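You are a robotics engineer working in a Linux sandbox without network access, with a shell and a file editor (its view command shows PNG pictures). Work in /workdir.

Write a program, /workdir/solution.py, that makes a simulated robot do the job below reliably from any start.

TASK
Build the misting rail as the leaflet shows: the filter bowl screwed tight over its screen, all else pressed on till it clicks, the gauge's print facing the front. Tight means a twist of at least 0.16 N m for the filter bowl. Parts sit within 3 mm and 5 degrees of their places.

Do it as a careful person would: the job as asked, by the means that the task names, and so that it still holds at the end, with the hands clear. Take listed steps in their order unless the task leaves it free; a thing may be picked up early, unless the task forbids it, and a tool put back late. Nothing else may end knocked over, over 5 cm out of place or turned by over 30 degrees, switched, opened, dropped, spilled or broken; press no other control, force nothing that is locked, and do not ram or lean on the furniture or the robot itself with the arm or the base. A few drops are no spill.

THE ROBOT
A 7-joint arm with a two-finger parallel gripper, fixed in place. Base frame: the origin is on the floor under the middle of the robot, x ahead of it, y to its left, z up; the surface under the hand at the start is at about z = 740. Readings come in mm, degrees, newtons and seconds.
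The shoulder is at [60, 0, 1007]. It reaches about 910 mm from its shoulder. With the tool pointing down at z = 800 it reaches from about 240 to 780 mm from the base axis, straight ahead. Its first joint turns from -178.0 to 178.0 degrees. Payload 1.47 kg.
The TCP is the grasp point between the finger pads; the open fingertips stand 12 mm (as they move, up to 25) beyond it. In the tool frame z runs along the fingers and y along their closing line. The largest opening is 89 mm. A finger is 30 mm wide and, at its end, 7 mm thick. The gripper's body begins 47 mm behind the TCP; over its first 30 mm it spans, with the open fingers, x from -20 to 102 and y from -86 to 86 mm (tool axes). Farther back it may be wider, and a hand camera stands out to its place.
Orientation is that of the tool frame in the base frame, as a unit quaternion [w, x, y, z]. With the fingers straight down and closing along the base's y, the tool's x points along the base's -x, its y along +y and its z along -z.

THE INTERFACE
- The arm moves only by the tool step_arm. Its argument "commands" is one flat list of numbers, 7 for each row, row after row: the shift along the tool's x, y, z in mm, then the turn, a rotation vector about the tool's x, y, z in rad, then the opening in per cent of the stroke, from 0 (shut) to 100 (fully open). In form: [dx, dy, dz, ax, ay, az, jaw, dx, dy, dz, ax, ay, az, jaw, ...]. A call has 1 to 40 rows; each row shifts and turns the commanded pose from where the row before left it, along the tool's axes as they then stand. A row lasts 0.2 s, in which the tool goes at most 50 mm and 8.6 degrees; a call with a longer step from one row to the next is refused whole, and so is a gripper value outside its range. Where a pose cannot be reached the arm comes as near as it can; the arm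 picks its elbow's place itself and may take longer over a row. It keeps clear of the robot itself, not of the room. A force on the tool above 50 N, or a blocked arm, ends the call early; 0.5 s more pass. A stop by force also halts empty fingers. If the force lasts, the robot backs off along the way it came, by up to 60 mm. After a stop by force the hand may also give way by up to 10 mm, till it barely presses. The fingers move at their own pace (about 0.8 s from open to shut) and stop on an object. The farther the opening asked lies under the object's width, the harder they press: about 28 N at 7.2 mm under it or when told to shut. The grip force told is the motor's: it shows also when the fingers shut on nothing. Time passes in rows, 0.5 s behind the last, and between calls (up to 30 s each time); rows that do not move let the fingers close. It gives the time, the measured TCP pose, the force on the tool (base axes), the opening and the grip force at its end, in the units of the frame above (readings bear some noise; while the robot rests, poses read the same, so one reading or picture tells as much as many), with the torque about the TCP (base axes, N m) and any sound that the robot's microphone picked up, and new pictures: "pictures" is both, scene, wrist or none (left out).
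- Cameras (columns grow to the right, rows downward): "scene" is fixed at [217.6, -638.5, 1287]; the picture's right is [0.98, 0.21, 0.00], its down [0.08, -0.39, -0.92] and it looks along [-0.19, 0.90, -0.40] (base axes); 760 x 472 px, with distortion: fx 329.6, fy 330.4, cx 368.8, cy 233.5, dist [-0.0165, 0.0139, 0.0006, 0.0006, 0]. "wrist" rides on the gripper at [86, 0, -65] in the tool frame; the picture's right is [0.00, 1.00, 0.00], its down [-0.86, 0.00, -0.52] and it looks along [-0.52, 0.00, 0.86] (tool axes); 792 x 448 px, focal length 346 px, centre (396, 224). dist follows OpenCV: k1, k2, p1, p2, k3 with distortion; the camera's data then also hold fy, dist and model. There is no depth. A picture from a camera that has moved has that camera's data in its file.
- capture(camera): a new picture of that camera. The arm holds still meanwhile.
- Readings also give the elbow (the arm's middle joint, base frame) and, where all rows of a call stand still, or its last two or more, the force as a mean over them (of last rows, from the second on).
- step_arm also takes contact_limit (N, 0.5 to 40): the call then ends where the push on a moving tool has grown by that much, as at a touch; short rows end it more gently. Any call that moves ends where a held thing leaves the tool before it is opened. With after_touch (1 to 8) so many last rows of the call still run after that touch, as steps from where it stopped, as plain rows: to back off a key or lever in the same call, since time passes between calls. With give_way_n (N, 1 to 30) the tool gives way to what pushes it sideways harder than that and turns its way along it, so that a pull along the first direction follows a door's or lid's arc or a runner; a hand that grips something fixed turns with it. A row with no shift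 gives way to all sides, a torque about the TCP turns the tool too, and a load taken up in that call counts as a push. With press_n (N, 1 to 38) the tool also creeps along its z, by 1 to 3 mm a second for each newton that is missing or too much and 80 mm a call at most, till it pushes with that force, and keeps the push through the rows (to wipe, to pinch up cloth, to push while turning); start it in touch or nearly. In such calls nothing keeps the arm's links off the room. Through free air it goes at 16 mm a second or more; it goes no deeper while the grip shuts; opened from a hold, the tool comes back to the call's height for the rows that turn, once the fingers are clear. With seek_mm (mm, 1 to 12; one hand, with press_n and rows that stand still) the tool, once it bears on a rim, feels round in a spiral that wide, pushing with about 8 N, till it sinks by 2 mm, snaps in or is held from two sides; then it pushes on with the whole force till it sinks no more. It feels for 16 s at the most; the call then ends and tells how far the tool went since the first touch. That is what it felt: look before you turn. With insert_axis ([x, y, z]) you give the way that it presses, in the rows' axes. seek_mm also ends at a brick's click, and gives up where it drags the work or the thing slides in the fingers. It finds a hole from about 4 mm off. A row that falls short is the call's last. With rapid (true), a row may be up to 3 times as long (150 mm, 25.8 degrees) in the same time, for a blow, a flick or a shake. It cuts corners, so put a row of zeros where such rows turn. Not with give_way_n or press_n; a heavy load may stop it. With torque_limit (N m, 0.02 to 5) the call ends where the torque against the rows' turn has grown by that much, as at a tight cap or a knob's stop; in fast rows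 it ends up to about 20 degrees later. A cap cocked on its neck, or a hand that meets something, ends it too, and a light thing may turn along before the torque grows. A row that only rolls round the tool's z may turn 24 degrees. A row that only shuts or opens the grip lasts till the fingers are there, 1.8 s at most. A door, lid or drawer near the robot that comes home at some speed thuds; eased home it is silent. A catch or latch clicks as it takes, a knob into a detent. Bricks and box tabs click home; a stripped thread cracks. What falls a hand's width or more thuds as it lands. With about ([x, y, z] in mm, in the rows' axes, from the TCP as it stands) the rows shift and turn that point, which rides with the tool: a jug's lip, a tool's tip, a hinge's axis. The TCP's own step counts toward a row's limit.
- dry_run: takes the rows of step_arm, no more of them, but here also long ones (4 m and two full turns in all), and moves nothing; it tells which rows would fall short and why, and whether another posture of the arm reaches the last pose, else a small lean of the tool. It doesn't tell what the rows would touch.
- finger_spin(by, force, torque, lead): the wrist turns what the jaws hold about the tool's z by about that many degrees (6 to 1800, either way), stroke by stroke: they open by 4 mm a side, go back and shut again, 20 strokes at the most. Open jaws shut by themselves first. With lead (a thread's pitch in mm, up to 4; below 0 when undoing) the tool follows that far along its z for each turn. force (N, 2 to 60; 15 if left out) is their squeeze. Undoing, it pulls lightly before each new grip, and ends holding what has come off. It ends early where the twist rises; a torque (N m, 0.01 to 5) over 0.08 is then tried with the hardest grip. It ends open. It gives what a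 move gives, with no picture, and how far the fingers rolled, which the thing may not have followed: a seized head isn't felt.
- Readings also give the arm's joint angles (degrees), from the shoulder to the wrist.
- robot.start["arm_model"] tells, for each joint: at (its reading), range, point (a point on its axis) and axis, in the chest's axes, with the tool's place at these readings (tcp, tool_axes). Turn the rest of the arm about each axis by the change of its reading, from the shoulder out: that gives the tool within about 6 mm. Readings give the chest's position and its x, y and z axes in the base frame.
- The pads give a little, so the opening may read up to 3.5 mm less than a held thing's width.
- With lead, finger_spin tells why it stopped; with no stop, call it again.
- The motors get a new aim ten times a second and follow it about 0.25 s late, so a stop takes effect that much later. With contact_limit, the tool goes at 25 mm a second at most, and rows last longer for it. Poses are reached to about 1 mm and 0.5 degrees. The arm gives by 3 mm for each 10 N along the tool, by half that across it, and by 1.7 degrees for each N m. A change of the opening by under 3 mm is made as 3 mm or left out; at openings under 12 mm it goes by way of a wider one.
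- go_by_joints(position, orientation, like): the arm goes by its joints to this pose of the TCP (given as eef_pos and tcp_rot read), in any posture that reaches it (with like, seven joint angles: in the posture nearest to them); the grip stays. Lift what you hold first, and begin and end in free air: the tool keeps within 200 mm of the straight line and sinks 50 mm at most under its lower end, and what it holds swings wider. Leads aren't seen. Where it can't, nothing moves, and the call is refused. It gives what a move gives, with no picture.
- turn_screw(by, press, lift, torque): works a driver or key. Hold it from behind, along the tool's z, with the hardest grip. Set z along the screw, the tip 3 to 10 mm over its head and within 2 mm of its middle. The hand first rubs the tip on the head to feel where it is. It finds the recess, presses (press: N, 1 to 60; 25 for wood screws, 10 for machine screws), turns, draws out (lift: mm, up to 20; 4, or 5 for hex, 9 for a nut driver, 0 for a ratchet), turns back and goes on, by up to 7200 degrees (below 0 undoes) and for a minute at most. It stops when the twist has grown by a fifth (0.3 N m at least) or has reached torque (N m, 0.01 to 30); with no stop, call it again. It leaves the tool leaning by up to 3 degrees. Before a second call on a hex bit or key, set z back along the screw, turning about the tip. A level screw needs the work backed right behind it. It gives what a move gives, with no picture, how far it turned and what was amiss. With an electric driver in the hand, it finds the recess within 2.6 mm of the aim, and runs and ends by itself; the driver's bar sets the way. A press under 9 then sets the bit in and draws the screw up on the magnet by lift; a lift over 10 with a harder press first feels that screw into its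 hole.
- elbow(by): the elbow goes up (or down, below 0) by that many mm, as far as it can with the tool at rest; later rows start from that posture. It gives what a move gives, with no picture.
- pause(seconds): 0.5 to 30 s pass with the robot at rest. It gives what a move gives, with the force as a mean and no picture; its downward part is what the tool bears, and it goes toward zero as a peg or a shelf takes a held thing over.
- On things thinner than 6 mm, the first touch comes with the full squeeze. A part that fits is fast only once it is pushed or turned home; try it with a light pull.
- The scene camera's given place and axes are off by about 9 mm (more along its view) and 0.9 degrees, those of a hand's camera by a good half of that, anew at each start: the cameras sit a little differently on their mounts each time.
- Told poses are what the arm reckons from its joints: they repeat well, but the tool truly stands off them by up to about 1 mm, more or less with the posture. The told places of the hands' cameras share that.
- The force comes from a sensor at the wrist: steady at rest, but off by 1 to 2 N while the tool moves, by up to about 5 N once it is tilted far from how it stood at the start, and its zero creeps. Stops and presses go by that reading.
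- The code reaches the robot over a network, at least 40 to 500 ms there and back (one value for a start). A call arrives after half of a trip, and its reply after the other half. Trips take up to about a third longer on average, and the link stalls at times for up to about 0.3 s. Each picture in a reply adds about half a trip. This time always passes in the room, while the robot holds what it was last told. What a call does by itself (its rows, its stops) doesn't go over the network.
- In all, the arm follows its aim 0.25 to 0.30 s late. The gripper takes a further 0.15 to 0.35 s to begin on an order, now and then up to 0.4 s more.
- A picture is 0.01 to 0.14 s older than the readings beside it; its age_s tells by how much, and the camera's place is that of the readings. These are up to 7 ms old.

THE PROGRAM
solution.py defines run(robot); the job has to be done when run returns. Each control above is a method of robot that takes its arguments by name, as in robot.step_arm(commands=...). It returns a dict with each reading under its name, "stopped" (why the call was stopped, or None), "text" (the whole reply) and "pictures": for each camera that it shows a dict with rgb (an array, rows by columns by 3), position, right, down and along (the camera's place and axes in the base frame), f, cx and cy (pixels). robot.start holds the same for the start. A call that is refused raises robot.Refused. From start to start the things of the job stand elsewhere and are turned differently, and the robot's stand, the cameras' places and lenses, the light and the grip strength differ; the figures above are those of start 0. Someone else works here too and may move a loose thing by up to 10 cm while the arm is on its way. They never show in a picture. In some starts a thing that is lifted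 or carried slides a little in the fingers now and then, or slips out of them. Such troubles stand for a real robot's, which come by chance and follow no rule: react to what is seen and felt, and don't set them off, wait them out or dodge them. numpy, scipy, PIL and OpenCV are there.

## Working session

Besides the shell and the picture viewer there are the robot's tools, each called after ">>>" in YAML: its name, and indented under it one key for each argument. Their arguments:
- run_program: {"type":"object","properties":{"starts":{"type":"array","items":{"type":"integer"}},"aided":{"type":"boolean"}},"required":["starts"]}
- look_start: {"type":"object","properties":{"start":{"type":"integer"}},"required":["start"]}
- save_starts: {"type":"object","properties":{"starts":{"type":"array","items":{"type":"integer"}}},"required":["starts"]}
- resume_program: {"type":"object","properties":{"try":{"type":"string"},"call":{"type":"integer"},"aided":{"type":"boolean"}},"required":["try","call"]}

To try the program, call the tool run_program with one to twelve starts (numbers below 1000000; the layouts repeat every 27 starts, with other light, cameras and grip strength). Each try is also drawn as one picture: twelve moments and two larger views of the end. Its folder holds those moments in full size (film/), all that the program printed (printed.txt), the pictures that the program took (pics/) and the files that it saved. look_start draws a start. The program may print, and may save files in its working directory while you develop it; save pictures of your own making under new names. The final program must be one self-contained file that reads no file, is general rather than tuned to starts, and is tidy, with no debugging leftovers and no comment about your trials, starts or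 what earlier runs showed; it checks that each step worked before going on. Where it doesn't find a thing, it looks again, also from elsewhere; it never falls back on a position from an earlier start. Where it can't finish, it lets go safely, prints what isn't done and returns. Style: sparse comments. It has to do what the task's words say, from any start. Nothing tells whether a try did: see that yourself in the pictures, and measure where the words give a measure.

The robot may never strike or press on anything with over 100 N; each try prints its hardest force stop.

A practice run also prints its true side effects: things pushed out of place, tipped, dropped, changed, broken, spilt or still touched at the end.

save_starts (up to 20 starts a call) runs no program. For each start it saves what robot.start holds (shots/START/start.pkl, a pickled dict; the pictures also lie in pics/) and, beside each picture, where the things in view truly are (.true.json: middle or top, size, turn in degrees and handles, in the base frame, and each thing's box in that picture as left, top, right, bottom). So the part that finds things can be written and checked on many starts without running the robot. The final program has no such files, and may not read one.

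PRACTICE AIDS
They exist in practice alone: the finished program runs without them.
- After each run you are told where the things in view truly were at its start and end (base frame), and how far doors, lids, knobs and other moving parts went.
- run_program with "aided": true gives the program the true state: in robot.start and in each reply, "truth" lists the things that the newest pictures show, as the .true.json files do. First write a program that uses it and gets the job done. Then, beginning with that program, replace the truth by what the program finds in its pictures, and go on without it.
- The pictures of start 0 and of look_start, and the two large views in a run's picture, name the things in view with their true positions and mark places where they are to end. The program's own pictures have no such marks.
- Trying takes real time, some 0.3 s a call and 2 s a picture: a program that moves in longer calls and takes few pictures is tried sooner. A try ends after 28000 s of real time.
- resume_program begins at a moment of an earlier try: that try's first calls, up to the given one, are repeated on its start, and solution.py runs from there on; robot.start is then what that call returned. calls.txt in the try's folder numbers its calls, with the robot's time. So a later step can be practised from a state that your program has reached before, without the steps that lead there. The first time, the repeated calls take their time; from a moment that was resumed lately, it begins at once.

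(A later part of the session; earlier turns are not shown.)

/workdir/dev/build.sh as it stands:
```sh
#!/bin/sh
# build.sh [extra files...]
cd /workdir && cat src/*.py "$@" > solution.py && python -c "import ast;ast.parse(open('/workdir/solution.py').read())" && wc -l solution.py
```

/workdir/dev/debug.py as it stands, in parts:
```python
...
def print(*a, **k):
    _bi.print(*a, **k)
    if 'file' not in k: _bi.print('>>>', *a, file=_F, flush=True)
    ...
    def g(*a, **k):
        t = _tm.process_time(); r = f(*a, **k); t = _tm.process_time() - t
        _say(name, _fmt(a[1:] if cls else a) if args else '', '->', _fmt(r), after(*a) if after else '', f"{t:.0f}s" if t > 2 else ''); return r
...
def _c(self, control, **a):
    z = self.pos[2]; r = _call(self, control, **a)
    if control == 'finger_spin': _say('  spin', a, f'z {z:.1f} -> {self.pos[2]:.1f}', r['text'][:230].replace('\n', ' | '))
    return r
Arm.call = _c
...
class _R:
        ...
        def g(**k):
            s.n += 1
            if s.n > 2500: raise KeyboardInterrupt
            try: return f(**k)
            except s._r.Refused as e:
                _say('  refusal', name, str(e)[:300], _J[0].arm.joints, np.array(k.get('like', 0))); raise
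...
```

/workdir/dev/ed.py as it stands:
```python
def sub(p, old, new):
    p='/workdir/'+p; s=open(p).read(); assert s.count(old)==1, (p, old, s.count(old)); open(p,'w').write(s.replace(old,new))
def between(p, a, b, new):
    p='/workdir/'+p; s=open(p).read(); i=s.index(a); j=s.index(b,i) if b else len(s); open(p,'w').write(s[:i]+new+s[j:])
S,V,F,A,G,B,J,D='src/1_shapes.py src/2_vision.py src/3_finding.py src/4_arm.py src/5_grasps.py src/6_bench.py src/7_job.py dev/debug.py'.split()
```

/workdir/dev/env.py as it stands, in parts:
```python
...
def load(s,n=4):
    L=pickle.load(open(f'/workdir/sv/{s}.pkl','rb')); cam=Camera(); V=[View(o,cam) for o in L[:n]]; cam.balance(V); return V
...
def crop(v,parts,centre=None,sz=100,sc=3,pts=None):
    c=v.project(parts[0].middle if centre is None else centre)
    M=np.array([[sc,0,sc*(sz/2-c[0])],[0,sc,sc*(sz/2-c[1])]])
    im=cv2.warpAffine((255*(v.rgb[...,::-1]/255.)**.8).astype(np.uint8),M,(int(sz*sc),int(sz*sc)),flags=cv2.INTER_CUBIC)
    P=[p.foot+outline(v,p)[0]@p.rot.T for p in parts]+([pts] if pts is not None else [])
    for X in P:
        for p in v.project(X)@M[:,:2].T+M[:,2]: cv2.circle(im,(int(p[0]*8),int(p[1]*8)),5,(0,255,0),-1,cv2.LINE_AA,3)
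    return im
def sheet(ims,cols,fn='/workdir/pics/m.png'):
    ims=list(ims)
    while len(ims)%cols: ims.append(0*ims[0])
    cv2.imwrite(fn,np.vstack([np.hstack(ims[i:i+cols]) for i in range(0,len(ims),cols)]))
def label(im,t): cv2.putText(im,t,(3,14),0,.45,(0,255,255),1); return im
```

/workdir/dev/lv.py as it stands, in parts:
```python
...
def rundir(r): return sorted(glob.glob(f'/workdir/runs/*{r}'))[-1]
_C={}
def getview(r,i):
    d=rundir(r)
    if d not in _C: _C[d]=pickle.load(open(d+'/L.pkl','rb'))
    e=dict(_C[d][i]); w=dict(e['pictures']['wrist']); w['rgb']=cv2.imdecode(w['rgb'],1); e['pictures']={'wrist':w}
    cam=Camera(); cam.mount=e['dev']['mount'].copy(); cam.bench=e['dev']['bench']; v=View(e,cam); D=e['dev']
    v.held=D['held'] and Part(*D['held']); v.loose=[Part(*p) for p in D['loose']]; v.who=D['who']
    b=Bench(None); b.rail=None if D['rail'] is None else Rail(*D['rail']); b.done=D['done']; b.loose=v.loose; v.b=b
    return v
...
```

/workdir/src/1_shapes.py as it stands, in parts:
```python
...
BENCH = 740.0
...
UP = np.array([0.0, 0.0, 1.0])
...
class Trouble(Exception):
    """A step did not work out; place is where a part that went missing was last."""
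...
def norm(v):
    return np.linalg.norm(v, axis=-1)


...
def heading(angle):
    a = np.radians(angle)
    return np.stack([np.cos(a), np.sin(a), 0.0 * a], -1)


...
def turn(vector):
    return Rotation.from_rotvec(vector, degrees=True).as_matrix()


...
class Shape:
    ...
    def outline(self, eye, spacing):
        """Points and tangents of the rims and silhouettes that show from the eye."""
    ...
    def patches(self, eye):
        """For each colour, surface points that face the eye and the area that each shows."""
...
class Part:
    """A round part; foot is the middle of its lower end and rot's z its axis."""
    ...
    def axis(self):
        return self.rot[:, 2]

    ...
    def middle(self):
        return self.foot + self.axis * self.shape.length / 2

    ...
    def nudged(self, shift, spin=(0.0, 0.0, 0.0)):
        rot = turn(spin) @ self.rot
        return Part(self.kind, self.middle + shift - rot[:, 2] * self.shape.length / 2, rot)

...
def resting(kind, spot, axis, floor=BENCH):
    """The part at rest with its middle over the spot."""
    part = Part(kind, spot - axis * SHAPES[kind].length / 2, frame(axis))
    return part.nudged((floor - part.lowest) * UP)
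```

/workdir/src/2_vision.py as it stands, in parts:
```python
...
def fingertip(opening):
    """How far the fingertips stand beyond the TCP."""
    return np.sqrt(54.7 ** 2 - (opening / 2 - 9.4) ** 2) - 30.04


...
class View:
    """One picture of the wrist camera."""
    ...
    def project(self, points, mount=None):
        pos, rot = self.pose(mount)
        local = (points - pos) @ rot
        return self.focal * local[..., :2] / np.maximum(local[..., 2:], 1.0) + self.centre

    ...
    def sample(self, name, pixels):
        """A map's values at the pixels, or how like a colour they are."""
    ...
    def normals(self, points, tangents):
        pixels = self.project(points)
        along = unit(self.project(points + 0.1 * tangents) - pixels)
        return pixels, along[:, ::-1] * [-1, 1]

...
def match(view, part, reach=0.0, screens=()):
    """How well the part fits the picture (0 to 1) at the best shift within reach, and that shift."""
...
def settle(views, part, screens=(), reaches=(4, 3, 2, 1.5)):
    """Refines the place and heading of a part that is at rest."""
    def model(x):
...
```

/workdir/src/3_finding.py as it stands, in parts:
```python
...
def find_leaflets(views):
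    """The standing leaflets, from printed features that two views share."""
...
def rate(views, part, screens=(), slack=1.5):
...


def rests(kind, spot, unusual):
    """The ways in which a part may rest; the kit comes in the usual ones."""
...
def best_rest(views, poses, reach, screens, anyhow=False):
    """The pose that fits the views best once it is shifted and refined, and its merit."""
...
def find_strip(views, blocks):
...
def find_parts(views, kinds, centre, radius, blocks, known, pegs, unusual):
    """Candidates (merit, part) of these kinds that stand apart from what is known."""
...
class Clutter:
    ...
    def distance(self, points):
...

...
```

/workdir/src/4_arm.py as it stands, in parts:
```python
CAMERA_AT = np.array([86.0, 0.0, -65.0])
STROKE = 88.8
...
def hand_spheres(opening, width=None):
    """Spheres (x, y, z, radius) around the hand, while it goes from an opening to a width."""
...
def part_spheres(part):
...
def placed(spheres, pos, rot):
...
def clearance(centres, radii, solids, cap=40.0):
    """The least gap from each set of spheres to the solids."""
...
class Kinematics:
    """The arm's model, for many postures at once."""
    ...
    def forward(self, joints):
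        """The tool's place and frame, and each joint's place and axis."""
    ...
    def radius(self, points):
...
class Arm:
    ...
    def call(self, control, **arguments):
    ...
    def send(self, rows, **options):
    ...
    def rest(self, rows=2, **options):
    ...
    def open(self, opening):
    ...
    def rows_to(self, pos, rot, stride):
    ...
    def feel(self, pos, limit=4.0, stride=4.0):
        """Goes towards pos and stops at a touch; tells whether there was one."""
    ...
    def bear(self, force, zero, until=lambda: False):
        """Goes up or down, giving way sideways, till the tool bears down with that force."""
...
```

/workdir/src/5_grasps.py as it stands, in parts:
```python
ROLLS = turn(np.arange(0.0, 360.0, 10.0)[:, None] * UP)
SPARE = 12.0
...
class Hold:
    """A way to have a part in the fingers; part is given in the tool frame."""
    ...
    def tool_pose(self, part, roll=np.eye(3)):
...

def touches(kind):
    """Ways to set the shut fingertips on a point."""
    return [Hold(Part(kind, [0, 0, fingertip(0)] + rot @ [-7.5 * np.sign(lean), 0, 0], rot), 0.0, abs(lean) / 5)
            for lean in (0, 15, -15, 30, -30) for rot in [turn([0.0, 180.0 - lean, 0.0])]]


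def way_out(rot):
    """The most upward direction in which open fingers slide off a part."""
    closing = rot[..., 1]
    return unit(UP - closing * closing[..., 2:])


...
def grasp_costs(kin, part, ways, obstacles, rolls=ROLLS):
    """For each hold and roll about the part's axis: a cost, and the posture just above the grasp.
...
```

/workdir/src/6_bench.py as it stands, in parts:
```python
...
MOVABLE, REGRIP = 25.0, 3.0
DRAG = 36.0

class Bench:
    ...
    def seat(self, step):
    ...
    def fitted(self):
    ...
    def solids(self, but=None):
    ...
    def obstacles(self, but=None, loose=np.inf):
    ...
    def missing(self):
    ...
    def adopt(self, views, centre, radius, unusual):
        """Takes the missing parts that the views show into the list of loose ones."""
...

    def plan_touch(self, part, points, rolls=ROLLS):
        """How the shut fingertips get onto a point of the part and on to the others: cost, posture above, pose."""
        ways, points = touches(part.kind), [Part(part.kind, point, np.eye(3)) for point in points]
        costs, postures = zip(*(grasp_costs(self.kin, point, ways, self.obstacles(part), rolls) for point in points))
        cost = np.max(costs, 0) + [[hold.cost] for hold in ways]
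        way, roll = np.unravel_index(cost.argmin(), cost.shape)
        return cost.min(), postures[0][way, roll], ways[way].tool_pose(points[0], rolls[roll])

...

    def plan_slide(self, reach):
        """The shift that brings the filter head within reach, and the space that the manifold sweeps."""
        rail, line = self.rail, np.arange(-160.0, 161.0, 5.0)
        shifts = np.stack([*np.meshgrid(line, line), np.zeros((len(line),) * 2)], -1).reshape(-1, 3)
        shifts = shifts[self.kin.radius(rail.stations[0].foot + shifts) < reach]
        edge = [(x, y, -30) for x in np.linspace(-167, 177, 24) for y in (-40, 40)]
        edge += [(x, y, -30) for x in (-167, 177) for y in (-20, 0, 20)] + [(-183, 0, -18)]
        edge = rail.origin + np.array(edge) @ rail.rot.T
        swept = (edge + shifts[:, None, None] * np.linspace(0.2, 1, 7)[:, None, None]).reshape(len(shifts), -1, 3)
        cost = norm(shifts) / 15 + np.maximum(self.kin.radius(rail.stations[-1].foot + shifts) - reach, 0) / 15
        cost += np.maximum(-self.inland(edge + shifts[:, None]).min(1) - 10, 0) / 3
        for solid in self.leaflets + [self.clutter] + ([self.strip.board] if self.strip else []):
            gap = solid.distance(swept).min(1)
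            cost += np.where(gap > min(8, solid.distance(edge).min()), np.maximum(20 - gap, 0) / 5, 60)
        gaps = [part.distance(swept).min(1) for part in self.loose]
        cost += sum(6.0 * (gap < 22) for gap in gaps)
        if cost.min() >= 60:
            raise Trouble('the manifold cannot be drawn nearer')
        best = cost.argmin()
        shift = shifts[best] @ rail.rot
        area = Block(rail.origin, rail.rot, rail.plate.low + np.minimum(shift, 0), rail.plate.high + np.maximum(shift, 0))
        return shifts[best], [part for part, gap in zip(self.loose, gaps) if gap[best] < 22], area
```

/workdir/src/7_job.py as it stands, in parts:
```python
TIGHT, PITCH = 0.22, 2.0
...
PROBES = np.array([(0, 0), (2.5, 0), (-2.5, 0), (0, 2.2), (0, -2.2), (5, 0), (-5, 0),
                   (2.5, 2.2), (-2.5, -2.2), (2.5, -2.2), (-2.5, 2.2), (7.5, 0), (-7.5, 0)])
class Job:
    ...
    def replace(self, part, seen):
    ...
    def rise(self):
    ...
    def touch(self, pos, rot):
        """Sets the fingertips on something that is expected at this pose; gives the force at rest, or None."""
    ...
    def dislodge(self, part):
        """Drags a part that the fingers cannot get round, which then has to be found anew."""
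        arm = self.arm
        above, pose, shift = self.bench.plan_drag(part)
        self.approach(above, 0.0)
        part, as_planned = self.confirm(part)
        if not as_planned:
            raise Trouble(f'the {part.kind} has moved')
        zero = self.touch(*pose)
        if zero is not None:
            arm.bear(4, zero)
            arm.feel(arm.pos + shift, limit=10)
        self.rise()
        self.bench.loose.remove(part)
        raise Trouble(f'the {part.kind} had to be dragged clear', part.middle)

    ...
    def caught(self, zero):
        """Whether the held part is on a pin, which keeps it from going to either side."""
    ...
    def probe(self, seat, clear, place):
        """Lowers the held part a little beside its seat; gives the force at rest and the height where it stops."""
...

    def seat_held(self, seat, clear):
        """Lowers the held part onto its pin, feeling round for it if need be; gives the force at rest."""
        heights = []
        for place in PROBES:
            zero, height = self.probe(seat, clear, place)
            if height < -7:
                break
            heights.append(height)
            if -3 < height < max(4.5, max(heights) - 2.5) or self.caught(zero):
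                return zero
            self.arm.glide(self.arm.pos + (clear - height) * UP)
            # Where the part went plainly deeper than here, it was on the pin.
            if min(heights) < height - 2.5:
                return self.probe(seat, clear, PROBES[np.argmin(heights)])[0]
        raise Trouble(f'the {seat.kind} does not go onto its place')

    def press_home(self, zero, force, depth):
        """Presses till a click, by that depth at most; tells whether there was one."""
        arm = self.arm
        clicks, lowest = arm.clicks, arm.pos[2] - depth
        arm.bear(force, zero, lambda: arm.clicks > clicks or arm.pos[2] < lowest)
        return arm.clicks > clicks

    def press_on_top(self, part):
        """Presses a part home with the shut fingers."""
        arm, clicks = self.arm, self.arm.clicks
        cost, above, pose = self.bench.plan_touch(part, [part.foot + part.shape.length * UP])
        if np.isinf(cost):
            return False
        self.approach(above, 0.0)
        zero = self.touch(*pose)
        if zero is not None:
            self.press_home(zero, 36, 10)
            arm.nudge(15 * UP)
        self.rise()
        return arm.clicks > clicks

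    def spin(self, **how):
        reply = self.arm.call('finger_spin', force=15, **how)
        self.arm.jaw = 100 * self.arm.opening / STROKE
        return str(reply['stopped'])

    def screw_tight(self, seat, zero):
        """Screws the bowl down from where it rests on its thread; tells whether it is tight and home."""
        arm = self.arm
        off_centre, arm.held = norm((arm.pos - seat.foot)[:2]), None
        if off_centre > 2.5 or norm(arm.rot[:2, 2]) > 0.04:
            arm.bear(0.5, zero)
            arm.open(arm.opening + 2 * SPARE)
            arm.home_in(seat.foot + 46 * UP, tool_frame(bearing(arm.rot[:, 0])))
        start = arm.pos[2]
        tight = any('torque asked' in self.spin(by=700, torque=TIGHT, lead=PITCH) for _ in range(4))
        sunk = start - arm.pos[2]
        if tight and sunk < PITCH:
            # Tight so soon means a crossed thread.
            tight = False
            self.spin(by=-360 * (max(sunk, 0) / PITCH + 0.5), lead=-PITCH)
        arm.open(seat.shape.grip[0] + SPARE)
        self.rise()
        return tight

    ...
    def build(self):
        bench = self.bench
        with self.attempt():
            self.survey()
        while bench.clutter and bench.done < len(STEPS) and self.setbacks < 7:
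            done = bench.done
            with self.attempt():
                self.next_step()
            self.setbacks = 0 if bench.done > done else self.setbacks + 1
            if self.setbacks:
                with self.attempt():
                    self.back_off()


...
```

```bash
cd /workdir && cat > /tmp/e.py <<'EOF'
exec(open('/workdir/dev/ed.py').read())
between(G,"def touches(kind):","def way_out(",'''def touch_hold(kind, lean, x, cost, spin=0.0):
    """The shut fingers on a point, which meets their end x mm from its middle."""
    return Hold(Part(kind, [x, 0, fingertip(0)], turn([0.0, 180.0 - lean, 0.0]) @ turn(spin * UP)), 0.0, cost)


''')
between(B,"    def plan_touch(","    def plan_slide(",'''    def plan_touch(self, part, ways, points, rolls=ROLLS):
        """How the shut fingertips get onto a point of the part and on to the others: cost, posture above, pose."""
        points = [Part(part.kind, point, np.eye(3)) for point in points]
        costs, postures = zip(*(grasp_costs(self.kin, point, ways, self.obstacles(part), rolls) for point in points))
        cost = np.max(costs, 0) + [[hold.cost] for hold in ways]
        way, roll = np.unravel_index(cost.argmin(), cost.shape)
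        return cost.min(), postures[0][way, roll], ways[way].tool_pose(points[0], rolls[roll])

    def plan_drag(self, part):
        """How to roll a part into the open under the fingertips: posture above, pose and shift.

        Their leading edge is best the lowest, so that the rest stays clear of what the part lies against.
        """
        ways = [touch_hold(part.kind, -side * dip, side * 11, abs(dip - 20) / 5, 90 + side * 90)
                for dip in (-15, 0, 15, 25) for side in (1, -1)]
        line = part.middle + np.arange(80.0)[:, None] * UP
        top, spheres, options = line[part.distance(line) <= 0][-1], part_spheres(part), []
        for yaw in np.arange(0.0, 360.0, 15.0):
            shift = DRAG * heading(yaw)
            cost, *plan = self.plan_touch(part, ways, [top - UP, top + shift - 3 * UP], turn(yaw * UP)[None])
            path = spheres[:, :3] + np.array([0.2, 0.4, 0.8])[:, None, None] * shift
            room = clearance(path, spheres[:, 3], self.solids(part), 25).mean()
            options.append((cost + abs(self.kin.radius(top + shift) - 500) / 30 - room, *plan, shift))
        cost, *plan = min(options, key=lambda option: option[0])
        if np.isinf(cost) or (part.axis[2] > 0.9 and part.lowest > BENCH + 10):
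            raise Trouble(f'there is no way to take the {part.kind}')
        return plan

''')
sub(B,"DRAG = 36.0","DRAG = 45.0")
sub(J,'''        cost, above, pose = self.bench.plan_touch(part, [part.foot + part.shape.length * UP])
''','''        ways = [touch_hold(part.kind, lean, 7.5 * np.sign(lean), abs(lean) / 5) for lean in (0, 15, -15, 30, -30)]
        cost, above, pose = self.bench.plan_touch(part, ways, [part.foot + part.shape.length * UP])
''')
sub(J,'''        zero = self.touch(*pose)
        if zero is not None:
            arm.bear(4, zero)
            arm.feel(arm.pos + shift, limit=10)
        self.rise()
''','''        if self.touch(*pose) is not None:
            arm.bear(4, arm.force)
            arm.send(arm.rows_to(arm.pos + shift, arm.rot, 1.3), press_n=5, give_way_n=10)
            arm.rest()
        self.rise()
''')
sub(J,"            arm.bear(4, arm.force)\n","            arm.bear(4, zero)\n")
sub(J,"        if self.touch(*pose) is not None:\n","        zero = self.touch(*pose)\n        if zero is not None:\n")
sub(J,"self.setbacks < 7","self.setbacks < 10")
EOF
python /tmp/e.py; python - <<'EOF'
exec(open('/workdir/dev/env.py').read())
for lean in (15,-15):
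    h=touch_hold('short riser',lean,7.5*np.sign(lean),0); pos,rot=h.tool_pose(Part('short riser',[0,0,0.],np.eye(3)))
    print('press',lean,[(pos+rot@[x,0,fingertip(0)]).round(1) for x in (-15,15)])
    r=turn([0,180.-lean,0]); h=Hold(Part('short riser',[0,0,fingertip(0)]+r@[-7.5*np.sign(lean),0,0],r),0.); pos,rot=h.tool_pose(Part('short riser',[0,0,0.],np.eye(3)))
    print('  old',lean,[(pos+rot@[x,0,fingertip(0)]).round(1) for x in (-15,15)])
for dip in (0,15):
  for side in (1,-1):
    h=touch_hold('short riser',-side*dip,side*11,0,90+side*90); pos,rot=h.tool_pose(Part('short riser',[0,0,0.],np.eye(3)))
    print('drag',dip,side,[(pos+rot@[x,0,fingertip(0)]).round(1) for x in (-15,15)])
EOF
```

```text
press 15 [array([21.7,  0. , -5.8]), array([-7.2,  0. ,  1.9])]
  old 15 [array([22. ,  0. , -3.9]), array([-7. ,  0. ,  3.9])]
press -15 [array([7.2, 0. , 1.9]), array([-21.7,   0. ,  -5.8])]
  old -15 [array([7. , 0. , 3.9]), array([-22. ,   0. ,  -3.9])]
drag 0 1 [array([-26.,  -0.,  -0.]), array([4., 0., 0.])]
drag 0 -1 [array([ 4.,  0., -0.]), array([-26.,   0.,   0.])]
drag 15 1 [array([-25.1,  -0. ,   6.7]), array([ 3.9,  0. , -1. ])]
drag 15 -1 [array([ 3.9,  0. , -1. ]), array([-25.1,   0. ,   6.7])]
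```

```bash
cd /workdir && cat > /tmp/e.py <<'EOF'
exec(open('/workdir/dev/ed.py').read())
sub(J,"touch_hold(part.kind, lean, 7.5 * np.sign(lean)","touch_hold(part.kind, lean, -7.5 * np.sign(lean)")
between(J,"    def seat_held(","    def press_home(",'''    def seat_held(self, seat, clear):
        """Lowers the held part onto its pin, feeling round for it if need be; gives the force at rest."""
        arm, heights = self.arm, []
        sitting, plainly = (7.3, 1.5) if 'bowl' in seat.kind else (4.5, 2.5)
        for place in PROBES:
            zero, height = self.probe(seat, clear, place)
            if height < -7:
                break
            heights.append(height)
            if -3 < height < max(sitting, max(heights) - plainly) or self.caught(zero):
                return zero
            if arm.feel(arm.pos + (clear - height) * UP, limit=6):
                # It does not lift off, so it has taken hold.
                arm.bear(5, zero)
                return zero
            # Where the part went plainly deeper than here, it was on the pin.
            if min(heights) < height - plainly:
                return self.probe(seat, clear, PROBES[np.argmin(heights)])[0]
        raise Trouble(f'the {seat.kind} does not go onto its place')

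''')
between(J,"        start = arm.pos[2]\n        tight =","        arm.open(seat.shape.grip[0] + SPARE)",'''        # A thread that binds at once is crossed.
        crossed = self.spin(by=400, torque=TIGHT, lead=PITCH)
        if crossed:
            self.spin(by=-580, lead=-PITCH)
        tight = not crossed and any(self.spin(by=700, torque=TIGHT, lead=PITCH) for _ in range(4))
''')
sub(J,'''        reply = self.arm.call('finger_spin', force=15, **how)
        self.arm.jaw = 100 * self.arm.opening / STROKE
        return str(reply['stopped'])''','''        """Turns what the fingers hold; tells whether that ended at the torque asked for."""
        reply = self.arm.call('finger_spin', force=15, **how)
        self.arm.jaw = 100 * self.arm.opening / STROKE
        return 'torque asked' in str(reply['stopped'])''')
sub(D,"r['text'][:230].replace('\\n', ' | ')","{k: v for k, v in r.items() if k not in ('text', 'joint angles', 'chest axes', 'chest position', 'elbow', 'eef_pos', 'tcp_rot', 'truth', 'pictures', 'clock')}")
EOF
python /tmp/e.py
cat > dev/t9.py <<'EOF'
__name__='x'; exec(open('/workdir/dev/lv.py').read())
def searches(r):
    getview(r,0); L=_C[rundir(r)]
    sv=[getview(r,i) for i in range(13)]; cam=getview(r,20).camera
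    for v in sv: v.camera=cam
    lf=find_leaflets(sv); strip=find_strip(sv,lf); i=0
    while i<len(L):
        w=lambda i:i<len(L) and L[i]['dev']['who'][-3:-1]==['search','look_at']
        if not w(i): i+=1; continue
        idx=[j for j in range(i,i+3) if w(j)]; i+=len(idx)
        V=[getview(r,j) for j in idx]; b=V[0].b; b.leaflets=lf; b.strip=strip; b.doubt=lambda p:0
        kind=b.missing()[0] if b.missing() else None
        if kind is None: continue
        known=b.loose+b.fitted()
        T=[t for j in idx[::-1] for t in L[j].get('truth',[]) if t['name']==kind and all(norm(np.array(t['centre'])-o.middle)>8 for o in known)]
        eye,rot=V[0].pose(); d=V[0].tool_rot@turn([0,-24.,0])[:,2]; spot=eye+d*(740-eye[2])/d[2]
        yield idx,V,b,kind,T,spot
if __name__=='x' and len(sys.argv)>1:
  for r in sys.argv[1:]:
    last=None
    for idx,V,b,kind,T,spot in searches(r):
        t=T[0] if T else None
        if t and t['centre']==last: continue
        last=t and t['centre']
        n=len(b.loose); t0=time.time(); b.adopt(V,spot,260,True); t0=time.time()-t0
        p=b.loose[-1] if len(b.loose)>n else None
        txt=f"{r[4:]} #{idx[0]} {kind} {t0:.0f}s truth {t and (t['centre'],t['tilt'])}"
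        print(txt,'NOT FOUND' if p is None else f"e {norm(p.middle-t['centre']) if t else -1:.1f} axis {p.axis} m {rate(V,p):.2f} flip {rate(V,settle(V,p.nudged(0.,180*UP))):.2f}",flush=True)
EOF
(python dev/t9.py 032_start0 032_start18 > /tmp/a.txt 2>&1 & python dev/t9.py 032_start4 032_start8 > /tmp/b.txt 2>&1; wait); cat /tmp/a.txt /tmp/b.txt
```

```text
start0 #35 short riser 17s truth ([592.0, 248.0, 748.0], 90) e 0.8 axis [ 0.8 -0.6  0. ] m 0.42 flip 0.35
start0 #45 short riser 19s truth ([589.0, 244.0, 748.0], 90) NOT FOUND
start18 #36 short riser 17s truth ([456.0, 202.0, 748.0], 90) e 1.5 axis [-0.03  1.    0.  ] m 0.49 flip 0.38
start18 #42 short riser 19s truth ([462.0, 201.0, 748.0], 90) e 1.5 axis [-0.01  1.    0.  ] m 0.41 flip 0.33
start18 #46 short riser 17s truth ([468.0, 199.0, 748.0], 90) e 1.0 axis [-0.02  1.    0.  ] m 0.44 flip 0.33
start18 #50 short riser 16s truth ([474.0, 199.0, 748.0], 90) e 1.8 axis [-0.01  1.    0.  ] m 0.44 flip 0.33
start18 #54 short riser 16s truth ([487.0, 186.0, 748.0], 90) e 1.8 axis [0.26 0.97 0.  ] m 0.40 flip 0.31
start18 #62 long riser 13s truth ([419.0, 255.0, 808.0], 0) e 0.8 axis [0. 0. 1.] m 0.75 flip 0.75
start18 #68 long riser 21s truth ([385.0, 166.0, 748.0], 90) e 2.2 axis [-0.09  1.   -0.03] m 0.64 flip 0.47
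start18 #72 long riser 13s truth ([385.0, 165.0, 748.0], 90) e 0.9 axis [ 0.04 -1.    0.  ] m 0.48 flip 0.66
start18 #76 long riser 13s truth ([385.0, 166.0, 748.0], 90) e 2.1 axis [ 0. -1.  0.] m 0.46 flip 0.66
start4 #33 short riser 19s truth ([367.0, 231.0, 748.0], 90) e 1.8 axis [-0.92  0.4   0.  ] m 0.38 flip 0.34
start4 #43 short riser 15s truth ([368.0, 237.0, 748.0], 90) e 1.9 axis [-0.92  0.39  0.  ] m 0.44 flip 0.31
start4 #55 short riser 16s truth ([370.0, 243.0, 748.0], 90) e 1.7 axis [-0.92  0.39  0.  ] m 0.43 flip 0.32
start4 #59 short riser 14s truth ([371.0, 249.0, 748.0], 90) NOT FOUND
start8 #29 valve wheel 3s truth ([11.0, 702.0, 753.0], 0) e 0.8 axis [0. 0. 1.] m 0.72 flip 0.72
start8 #39 short riser 24s truth ([281.0, 485.0, 748.0], 90) e 1.9 axis [-1.    0.03  0.  ] m 0.41 flip 0.37
start8 #45 short riser 21s truth ([281.0, 479.0, 748.0], 90) e 0.5 axis [-1.    0.06  0.  ] m 0.43 flip 0.36
start8 #51 short riser 13s truth ([282.0, 460.0, 748.0], 90) e 1.1 axis [-1.    0.06  0.  ] m 0.43 flip 0.31
start8 #55 short riser 19s truth ([276.0, 441.0, 748.0], 90) e 238.1 axis [ 1.   -0.06  0.  ] m 0.37 flip 0.37
```

```bash
cd /workdir && cat > /tmp/t.py <<'EOF'
import sys; sys.argv=['x']; exec(open('/workdir/dev/t9.py').read())
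ims=[]
for r in ['032_start0','032_start4','032_start8','032_start18','030_start14','030_start26']:
    n=0
    for idx,V,b,kind,T,spot in searches(r):
        if kind!='short riser' or not T or T[0]['tilt']<80: continue
        n+=1
        if n not in (1,4): continue
        m,p=best_rest(V,rests(kind,np.array(T[0]['centre'],float),False) or [resting(kind,np.array(T[0]['centre'],float),heading(y)) for y in np.arange(0.,360,10)],4,[])
        out=[]
        for v in V:
            pts,tan,_=outline(v,p); px,nm=v.normals(p.foot+pts@p.rot.T,tan@p.rot.T)
            mm,sh=match(v,p,1.5)
            if mm is None: continue
            db=np.column_stack([nm[:,0]**2-nm[:,1]**2,2*nm[:,0]*nm[:,1]]); e=(v.sample('edge',px+sh)*db).sum(1).mean()
            for c,s,a in p.shape.patches((v.pose()[0]-p.foot)@p.rot):
                if c=='grey':
                    at=v.project(p.foot+s@p.rot.T)+sh; tone=v.sample('tone',at)
                    out.append(f"m{mm:.2f} e{e:.2f} c{v.sample('grey',at)@a/a.sum():.2f} tone{(a@tone/a.sum()).round(2)}")
            ims.append(label(crop(v,[],centre=p.middle,sz=100,sc=2),f"{r[9:]} {mm:.2f}"))
        print(r,idx[0],' | '.join(out))
sheet(ims,9)
EOF
python /tmp/t.py
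```

```text
032_start0 35 m0.51 e0.32 c0.84 tone[-0.4   0.    0.03] | m0.42 e0.23 c0.81 tone[-0.48 -0.    0.04] | m0.33 e0.19 c0.64 tone[-0.22 -0.    0.04]
032_start0 76 m0.34 e0.17 c0.77 tone[-0.28 -0.    0.03] | m0.48 e0.27 c0.86 tone[-0.32 -0.    0.03] | m0.37 e0.22 c0.76 tone[-0.32 -0.    0.04]
032_start4 33 m0.52 e0.37 c0.73 tone[-0.26 -0.01  0.03] | m0.50 e0.30 c0.96 tone[-0.46 -0.01  0.04] | m0.13 e0.04 c0.49 tone[-0.57  0.02  0.  ]
032_start4 47 m0.41 e0.23 c0.81 tone[-0.29 -0.01  0.03] | m0.48 e0.34 c0.78 tone[-0.29 -0.01  0.04] | m0.44 e0.26 c0.76 tone[-0.32 -0.    0.03]
032_start8 39 m0.44 e0.31 c0.68 tone[-0.48 -0.01  0.04] | m0.43 e0.26 c0.81 tone[-0.38 -0.01  0.05] | m0.37 e0.28 c0.55 tone[-0.12 -0.01  0.04]
032_start8 55 m0.40 e0.30 c0.60 tone[-0.15 -0.02  0.04] | m0.42 e0.22 c0.87 tone[-0.44 -0.02  0.04] | m0.48 e0.33 c0.72 tone[-0.24 -0.02  0.04]
032_start18 36 m0.53 e0.36 c0.84 tone[-0.32 -0.01  0.03] | m0.49 e0.33 c0.86 tone[-0.35 -0.01  0.03] | m0.46 e0.36 c0.63 tone[-0.22  0.    0.02]
032_start18 50 m0.43 e0.27 c0.75 tone[-0.26 -0.01  0.03] | m0.51 e0.35 c0.78 tone[-0.27 -0.01  0.04] | m0.44 e0.31 c0.63 tone[-0.2  -0.01  0.04]
```

View /workdir/pics/m.png

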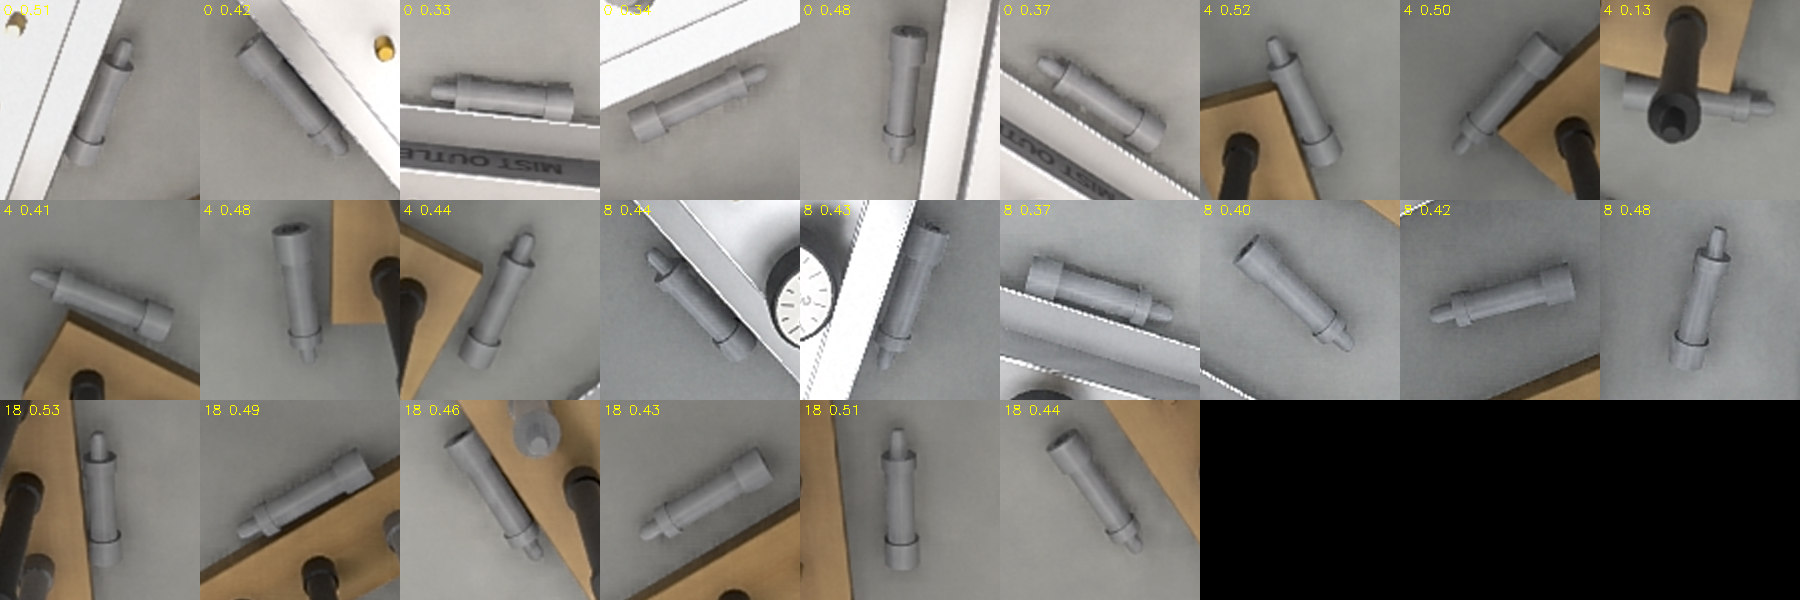

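```bash
cd /workdir && cat > /tmp/t.py <<'EOF'
import sys; A=sys.argv[1:]; sys.argv=['x']; exec(open('/workdir/dev/t9.py').read())
K=[7]; _mm=View.make_map
def mm(self,name):
    r=_mm(self,name)
    if name=='edge':
        m=norm(r)[...,None]; s=7*m/(1-m); r=r/(m+1e-6)*s/(s+K[0])
    return r
View.make_map=mm
for r in A:
    n=0
    for idx,V,b,kind,T,spot in searches(r):
        if kind!='short riser' or not T or T[0]['tilt']<80: continue
        n+=1
        if n not in (1,2,4,5): continue
        out=[]
        for k in (7,3,1.2):
            K[0]=k
            for v in V: v.maps.pop('edge',None)
            Fd=find_parts(V,[kind],spot,260,b.leaflets+[b.rail.plate,b.rail.body,b.rail.inlet],b.loose+b.fitted()+[b.strip.board],b.strip.pegs,True)
            tr=max([m for m,p in Fd if norm(p.middle-T[0]['centre'])<4],default=0); fa=max([(m,tuple(p.middle.round().astype(int).tolist())) for m,p in Fd if norm(p.middle-T[0]['centre'])>25],default=(0,0))
            out.append(f"k{k} {tr:.2f}/{fa[0]:.2f} {fa[1]}")
        print(r,idx[0],' | '.join(out),flush=True)
EOF
(timeout 570 python /tmp/t.py 032_start0 032_start18 > /tmp/a.txt 2>&1 & timeout 570 python /tmp/t.py 032_start4 032_start8 > /tmp/b.txt 2>&1; wait); cat /tmp/a.txt /tmp/b.txt
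```

```text
032_start0 35 k7 0.42/0.41 (344, 136, 748) | k3 0.47/0.43 (344, 136, 748) | k1.2 0.52/0.46 (478, 14, 748)
032_start0 41 k7 0.42/0.24 (539, 289, 748) | k3 0.47/0.30 (463, 204, 774) | k1.2 0.50/0.37 (463, 204, 774)
032_start0 76 k7 0.39/0.27 (543, 494, 748) | k3 0.45/0.33 (548, 489, 748) | k1.2 0.49/0.38 (548, 489, 748)
032_start0 107 k7 0.37/0.31 (591, 476, 774) | k3 0.43/0.34 (591, 476, 774) | k1.2 0.46/0.37 (463, 205, 774)
032_start18 36 k7 0.47/0.25 (269, 299, 748) | k3 0.52/0.31 (280, 123, 748) | k1.2 0.55/0.33 (453, 250, 748)
032_start18 42 k7 0.41/0.30 (272, 159, 748) | k3 0.47/0.35 (272, 159, 748) | k1.2 0.50/0.36 (272, 159, 748)
032_start18 50 k7 0.44/0.35 (301, 442, 748) | k3 0.50/0.40 (301, 442, 748) | k1.2 0.53/0.39 (301, 390, 748)
032_start18 54 k7 0.46/0.35 (281, 341, 748) | k3 0.52/0.42 (276, 337, 748) | k1.2 0.52/0.47 (276, 337, 748)
032_start4 33 k7 0.49/0.37 (226, 57, 748) | k3 0.55/0.46 (227, 56, 748) | k1.2 0.59/0.53 (227, 56, 748)
032_start4 39 k7 0.43/0.34 (472, 178, 748) | k3 0.48/0.34 (473, 175, 748) | k1.2 0.51/0.35 (340, 38, 748)
032_start4 47 k7 0.45/0.29 (504, 185, 748) | k3 0.50/0.33 (511, 177, 748) | k1.2 0.54/0.34 (520, 129, 748)
032_start4 51 k7 0.43/0.33 (258, 159, 748) | k3 0.49/0.35 (511, 177, 748) | k1.2 0.52/0.38 (266, 152, 748)
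032_start8 39 k7 0.41/0.34 (278, 266, 748) | k3 0.45/0.39 (278, 266, 748) | k1.2 0.48/0.43 (278, 265, 748)
032_start8 45 k7 0.43/0.36 (326, 297, 748) | k3 0.48/0.41 (326, 297, 748) | k1.2 0.51/0.40 (140, 283, 748)
032_start8 55 k7 0.43/0.47 (90, 292, 748) | k3 0.48/0.52 (90, 292, 748) | k1.2 0.52/0.51 (145, 291, 748)
032_start8 59 k7 0.48/0.37 (-92, 270, 748) | k3 0.52/0.40 (-92, 270, 748) | k1.2 0.56/0.42 (-92, 270, 748)
```

```bash
cd /workdir && sed -n '/^\[945\]/,$p' runs/032_start8/log.txt | cut -c1-220 | head; grep -E ' 9[56][0-9]\.| 9[78][0-9]\.' runs/032_start8/calls.txt; grep -l "near the robot" runs/*/log.txt; cat > dev/x4.py <<'EOF'


def run(robot):
    print({k: v for k, v in robot.start.items() if k in ('joint angles', 'eef_pos', 'elbow', 'tcp_rot', 'stopped')})
EOF
dev/build.sh dev/x4.py
```

```text
[945] sight  -> (0.63 short riser@[307.2 432.2 748.4]/[-0.97, 0.25, 0.0]) #62 
[958]   shut 16.0
[969]    ! None the arm was blocked (arm near the robot's body); the commanded pose is now the measured one
>>> Setback: the arm was blocked (arm near the robot's body); the commanded pose is now the measured one.
[976]   feel False left [-0.3  0.   0.5] F [0.3 0.5 0.1]
[980]   refusal go_by_joints it found no way there; nothing moved [ 84.9  23.3  10.5 106.6 -27.5  38.4  66.4] [ 66.3   2.6  27.  143.7 -11.6 -26.3   6.1]
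[997]   TRUTH #63 short riser d(tool) [-1.3  0.8  0.6] dz -1.4 tilt 1 (thought 0) lean 60
[997]   held #63 m0.61 dmid(tool) [-1.1 -0.3 -1. ] tip -0.0
[1006]   feel True left [-0.1  0.8  9.6] F [ 0.1 -0.9 -0.5]
[1006]   bear 0.5: moved [0. 0. 0.] F [0.1 0.2 0.4] 0s
405 950.5 s step_arm
406 953.3 s step_arm
407 954.5 s step_arm
408 956.2 s step_arm
409 957.5 s step_arm
410 960.2 s step_arm
411 962.1 s go_by_joints
412 967.7 s go_by_joints
413 968.8 s go_by_joints
414 970.1 s step_arm
415 971.5 s step_arm
416 974.8 s step_arm
417 976.3 s step_arm
418 980.1 s go_by_joints
419 982.3 s step_arm
420 984.2 s step_arm
421 986.1 s step_arm
422 988.0 s step_arm
423 989.9 s step_arm
runs/029_start35/log.txt
runs/032_start8/log.txt
2034 solution.py
```

```bash
cd /workdir && grep -B6 -A3 "near the robot" runs/029_start35/log.txt | cut -c1-200; cat > /tmp/t.py <<'EOF'
exec(open('/workdir/dev/env.py').read())
st=pickle.load(open('/workdir/shots/8/start.pkl','rb')) if glob.glob('/workdir/shots/8') else pickle.load(open('/workdir/shots/0/start.pkl','rb')); kin=Kinematics(st)
print(kin.limits.T, kin.points)
for j in ([84.9,23.3,10.5,106.6,-27.5,38.4,66.4],[66.3,2.6,27.,143.7,-11.6,-26.3,6.1]):
    p,r,pts,ax=kin.forward(np.array([j])); print(p,r[0][:,2],pts[0,3],pts[0,5])
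EOF
python /tmp/t.py
```

```text
[1140]   press from depth allowance 11.6
[1147]    ! snap None
[1147]   bear 30: moved [-0.3  0.4 -9.9] F [-0.1 -0.2 11.3] 7s
[1151]   LANDED blue nozzle lean 75 err x -0.3 y -0.0 z -2.1
[1151]   bear 0.5: moved [0. 0. 0.] F [ 0.4 -0.9  1.4] 0s
[1157]   refusal go_by_joints it found no way there; nothing moved [107.3  48.1   3.3  75.3 -60.  108.5 133.7] [111.7  29.3   2.   63.4 -70.8 124.6 104.3]
[1166]    ! None stopped in row 1: the arm was blocked (arm near the robot's body); the commanded pose is now the measured one
[1167]   refusal go_by_joints it found no way there; nothing moved [108.8  37.7   4.2  68.1 -67.1 118.6 117. ] [112.5   2.6   8.6  97.7 -61.9 128.5 116.7]
[1168]    ! None stopped in row 1: the arm was blocked (arm near the robot's body); the commanded pose is now the measured one
[1170]   refusal go_by_joints it found no way there; nothing moved [108.8  37.7   4.2  68.1 -67.1 118.6 117. ] [110.1  16.1   6.2  95.2 -59.6 119.2 125.5]
[1171]    ! None stopped in row 1: the arm was blocked (arm near the robot's body); the commanded pose is now the measured one
>>> The misting rail is built.
[1174] END done 12 cpu 51
[[-175. -116. -175.   -3. -175.  -95. -175.]
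 [ 175.  118.  175.  181.  175.  178.  175.]] [[  60.1    0.  1007. ]
 [  60.1    0.  1007. ]
 [  58.6  -16.2 1299.5]
 [  62.4   36.1 1302.5]
 [  87.9  385.  1272.5]
 [  87.9  385.  1272.5]
 [  93.6  460.8 1175.5]]
[[ 45.72 609.51 877.91]] [ 0.2   0.27 -0.94] [  65.06  163.57 1255.69] [  28.78  475.04 1097.73]
[[ -8.17 566.06 999.45]] [-0.15  0.85 -0.5 ] [  62.38   64.6  1297.6 ] [  42.83  319.52 1056.95]
```

>>> resume_program:
  try: "032_start8"
  call: 413

```text
start 8: the program ran to its end; ended at 969 s after 0 calls; force stops 0; side effects: mr riser is still touched; picture: runs/035_start8/film.png
truly, at the start (base frame, mm): mist manifold middle [271.0, 536.0, 768.0], turned 177.0 degrees; filter screen middle [-46.0, 526.0, 757.0], turned -94.0 degrees; filter bowl middle [-9.0, 656.0, 759.0], turned 101.0 degrees; valve wheel middle [87.0, 637.0, 753.0], turned 78.0 degrees; pressure gauge middle [-12.0, 388.0, 755.0], turned 14.0 degrees; long riser middle [179.0, 371.0, 808.0], turned -4.0 degrees; blue nozzle middle [482.0, 433.0, 750.0], turned -97.0 degrees; short riser middle [311.0, 362.0, 788.0], turned -4.0 degrees; orange nozzle middle [524.0, 617.0, 750.0], turned -156.0 degrees; short riser middle [267.0, 365.0, 788.0], turned -4.0 degrees; orange nozzle middle [469.0, 374.0, 750.0], turned 78.0 degrees; long riser middle [223.0, 368.0, 808.0], turned -4.0 degrees; blue nozzle middle [544.0, 478.0, 750.0], turned -108.0 degrees; peg strip middle [245.0, 366.0, 753.0], turned -4.0 degrees; blue seedling pot middle [-210.0, 428.0, 787.0], turned 99.0 degrees; pink seedling pot middle [-225.0, 528.0, 787.0], turned 81.0 degrees
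truly, at the end (base frame, mm): mist manifold middle [271.0, 536.0, 768.0], turned 176.0 degrees; filter screen middle [403.0, 527.0, 801.0], turned -137.0 degrees; filter bowl middle [403.0, 527.0, 804.0], turned -120.0 degrees; valve wheel middle [348.0, 531.0, 789.0], turned 124.0 degrees; pressure gauge middle [293.0, 534.0, 791.0], turned 177.0 degrees; long riser middle [179.0, 371.0, 808.0], turned -4.0 degrees; blue nozzle middle [482.0, 433.0, 750.0], turned -97.0 degrees; short riser middle [158.0, 542.0, 893.0], turned -133.0 degrees; orange nozzle middle [524.0, 617.0, 750.0], turned -156.0 degrees; short riser middle [201.0, 540.0, 810.0], turned 3.0 degrees; orange nozzle middle [469.0, 374.0, 750.0], turned 78.0 degrees; long riser middle [223.0, 368.0, 808.0], turned -4.0 degrees; blue nozzle middle [544.0, 478.0, 750.0], turned -108.0 degrees; peg strip middle [245.0, 366.0, 753.0], turned -4.0 degrees; misting rail leaflet middle [264.0, 804.0, 873.0], turned -1.0 degrees; pink seedling pot middle [-225.0, 528.0, 787.0], turned 81.0 degrees
{'stopped': "the arm was blocked (arm near the robot's body); the commanded pose is now the measured one", 'eef_pos': [138.8, 551.3, 915.5], 'tcp_rot': [0.104, 0.848, -0.176, 0.489], 'joint angles': [108.9, 46.4, -11.9, 72.2, -39.8, 98.5, 128.7], 'elbow': [-9.9, 238.0, 1171.8]}
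```

```bash
cd /workdir && dev/build.sh dev/debug.py && grep -n "sitting\|def plan_drag\|press_n" src/*.py; cat > /tmp/t.py <<'EOF'
exec(open('/workdir/dev/env.py').read())
import re
st=pickle.load(open('/workdir/shots/0/start.pkl','rb')); kin=Kinematics(st)
def gap(J,opening=16):
    J=np.array(J,float); h=hand_spheres(opening); pos,rot,pts,ax=kin.forward(J)
    c=placed(h,pos,rot); keep=h[:,2]>-125; c=c[:,keep]; r=h[keep,3]
    line=pts[:,5,None]+np.linspace(0,1,12)[:,None]*(pts[:,3]-pts[:,5])[:,None]
    d=norm(c[:,:,None]-line[:,None])-r[:,None]
    cam=norm((pos+rot@CAMERA_AT)[:,None]-line).min(1)
    return d.min((1,2)),cam,norm((pos-kin.shoulder)[:,:2])
print(gap([[108.9,46.4,-11.9,72.2,-39.8,98.5,128.7],[108.8,37.7,4.2,68.1,-67.1,118.6,117.],[107.3,48.1,3.3,75.3,-60.,108.5,133.7]]))
J=[]
for d in sorted(glob.glob('/workdir/runs/0[23][1-9]_start*')):
    try: J+=[e['joint angles'] for e in pickle.load(open(d+'/L.pkl','rb'))]
    except Exception: pass
J=np.array(J); g,cam,_=gap(J); k=np.argsort(cam)[:12]
print(len(J)); print(np.c_[J[k],g[k],cam[k]].round(0))
k=np.argsort(-J[:,5])[:8]; print(np.c_[J[k],g[k],cam[k]].round(0))
EOF
python /tmp/t.py
```

```text
2155 solution.py
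src/6_bench.py:152:    def plan_drag(self, part):
src/7_job.py:209:            arm.send(arm.rows_to(arm.pos + shift, arm.rot, 1.3), press_n=5, give_way_n=10)
src/7_job.py:324:        sitting, plainly = (7.3, 1.5) if 'bowl' in seat.kind else (4.5, 2.5)
src/7_job.py:330:            if -3 < height < max(sitting, max(heights) - plainly) or self.caught(zero):
(array([113.38, 108.87, 114.02]), array([193.4 , 194.  , 187.28]), array([557.14, 548.98, 551.5 ]))
3454
[[  -8.   50.    7.   84.   27.  115. -155.  107.  153.]
 [ 102.   55.   -0.   61.  -45.  125.  138.  105.  158.]
 [   7.   63.   12.   50.   41.  124. -130.  103.  166.]
 [ -19.   53.    6.   74.   24.  106. -153.  117.  167.]
 [   9.   55.   11.   64.   42.  119. -134.  109.  170.]
 [  10.   49.   11.   73.   42.  115. -136.  111.  175.]
 [  86.   53.  -10.   67.  -45.  116.  133.  111.  177.]
 [  85.   48.  -10.   75.  -46.  112.  135.  113.  180.]
 [ -31.   57.   13.   72.   55.  116. -132.  111.  180.]
 [ -10.   56.    6.   62.   22.   98. -145.  116.  181.]
 [ -17.   47.   10.   77.   46.  110. -135.  114.  181.]
 [ -14.   46.    9.   81.   32.  100. -143.  115.  182.]]
[[ 102.   55.   -0.   61.  -45.  125.  138.  105.  158.]
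 [   7.   63.   12.   50.   41.  124. -130.  103.  166.]
 [   9.   55.   11.   64.   42.  119. -134.  109.  170.]
 [ -31.   57.   13.   72.   55.  116. -132.  111.  180.]
 [  86.   53.  -10.   67.  -45.  116.  133.  111.  177.]
 [  -8.   50.    7.   84.   27.  115. -155.  107.  153.]
 [  10.   49.   11.   73.   42.  115. -136.  111.  175.]
 [  85.   48.  -10.   75.  -46.  112.  135.  113.  180.]]
```

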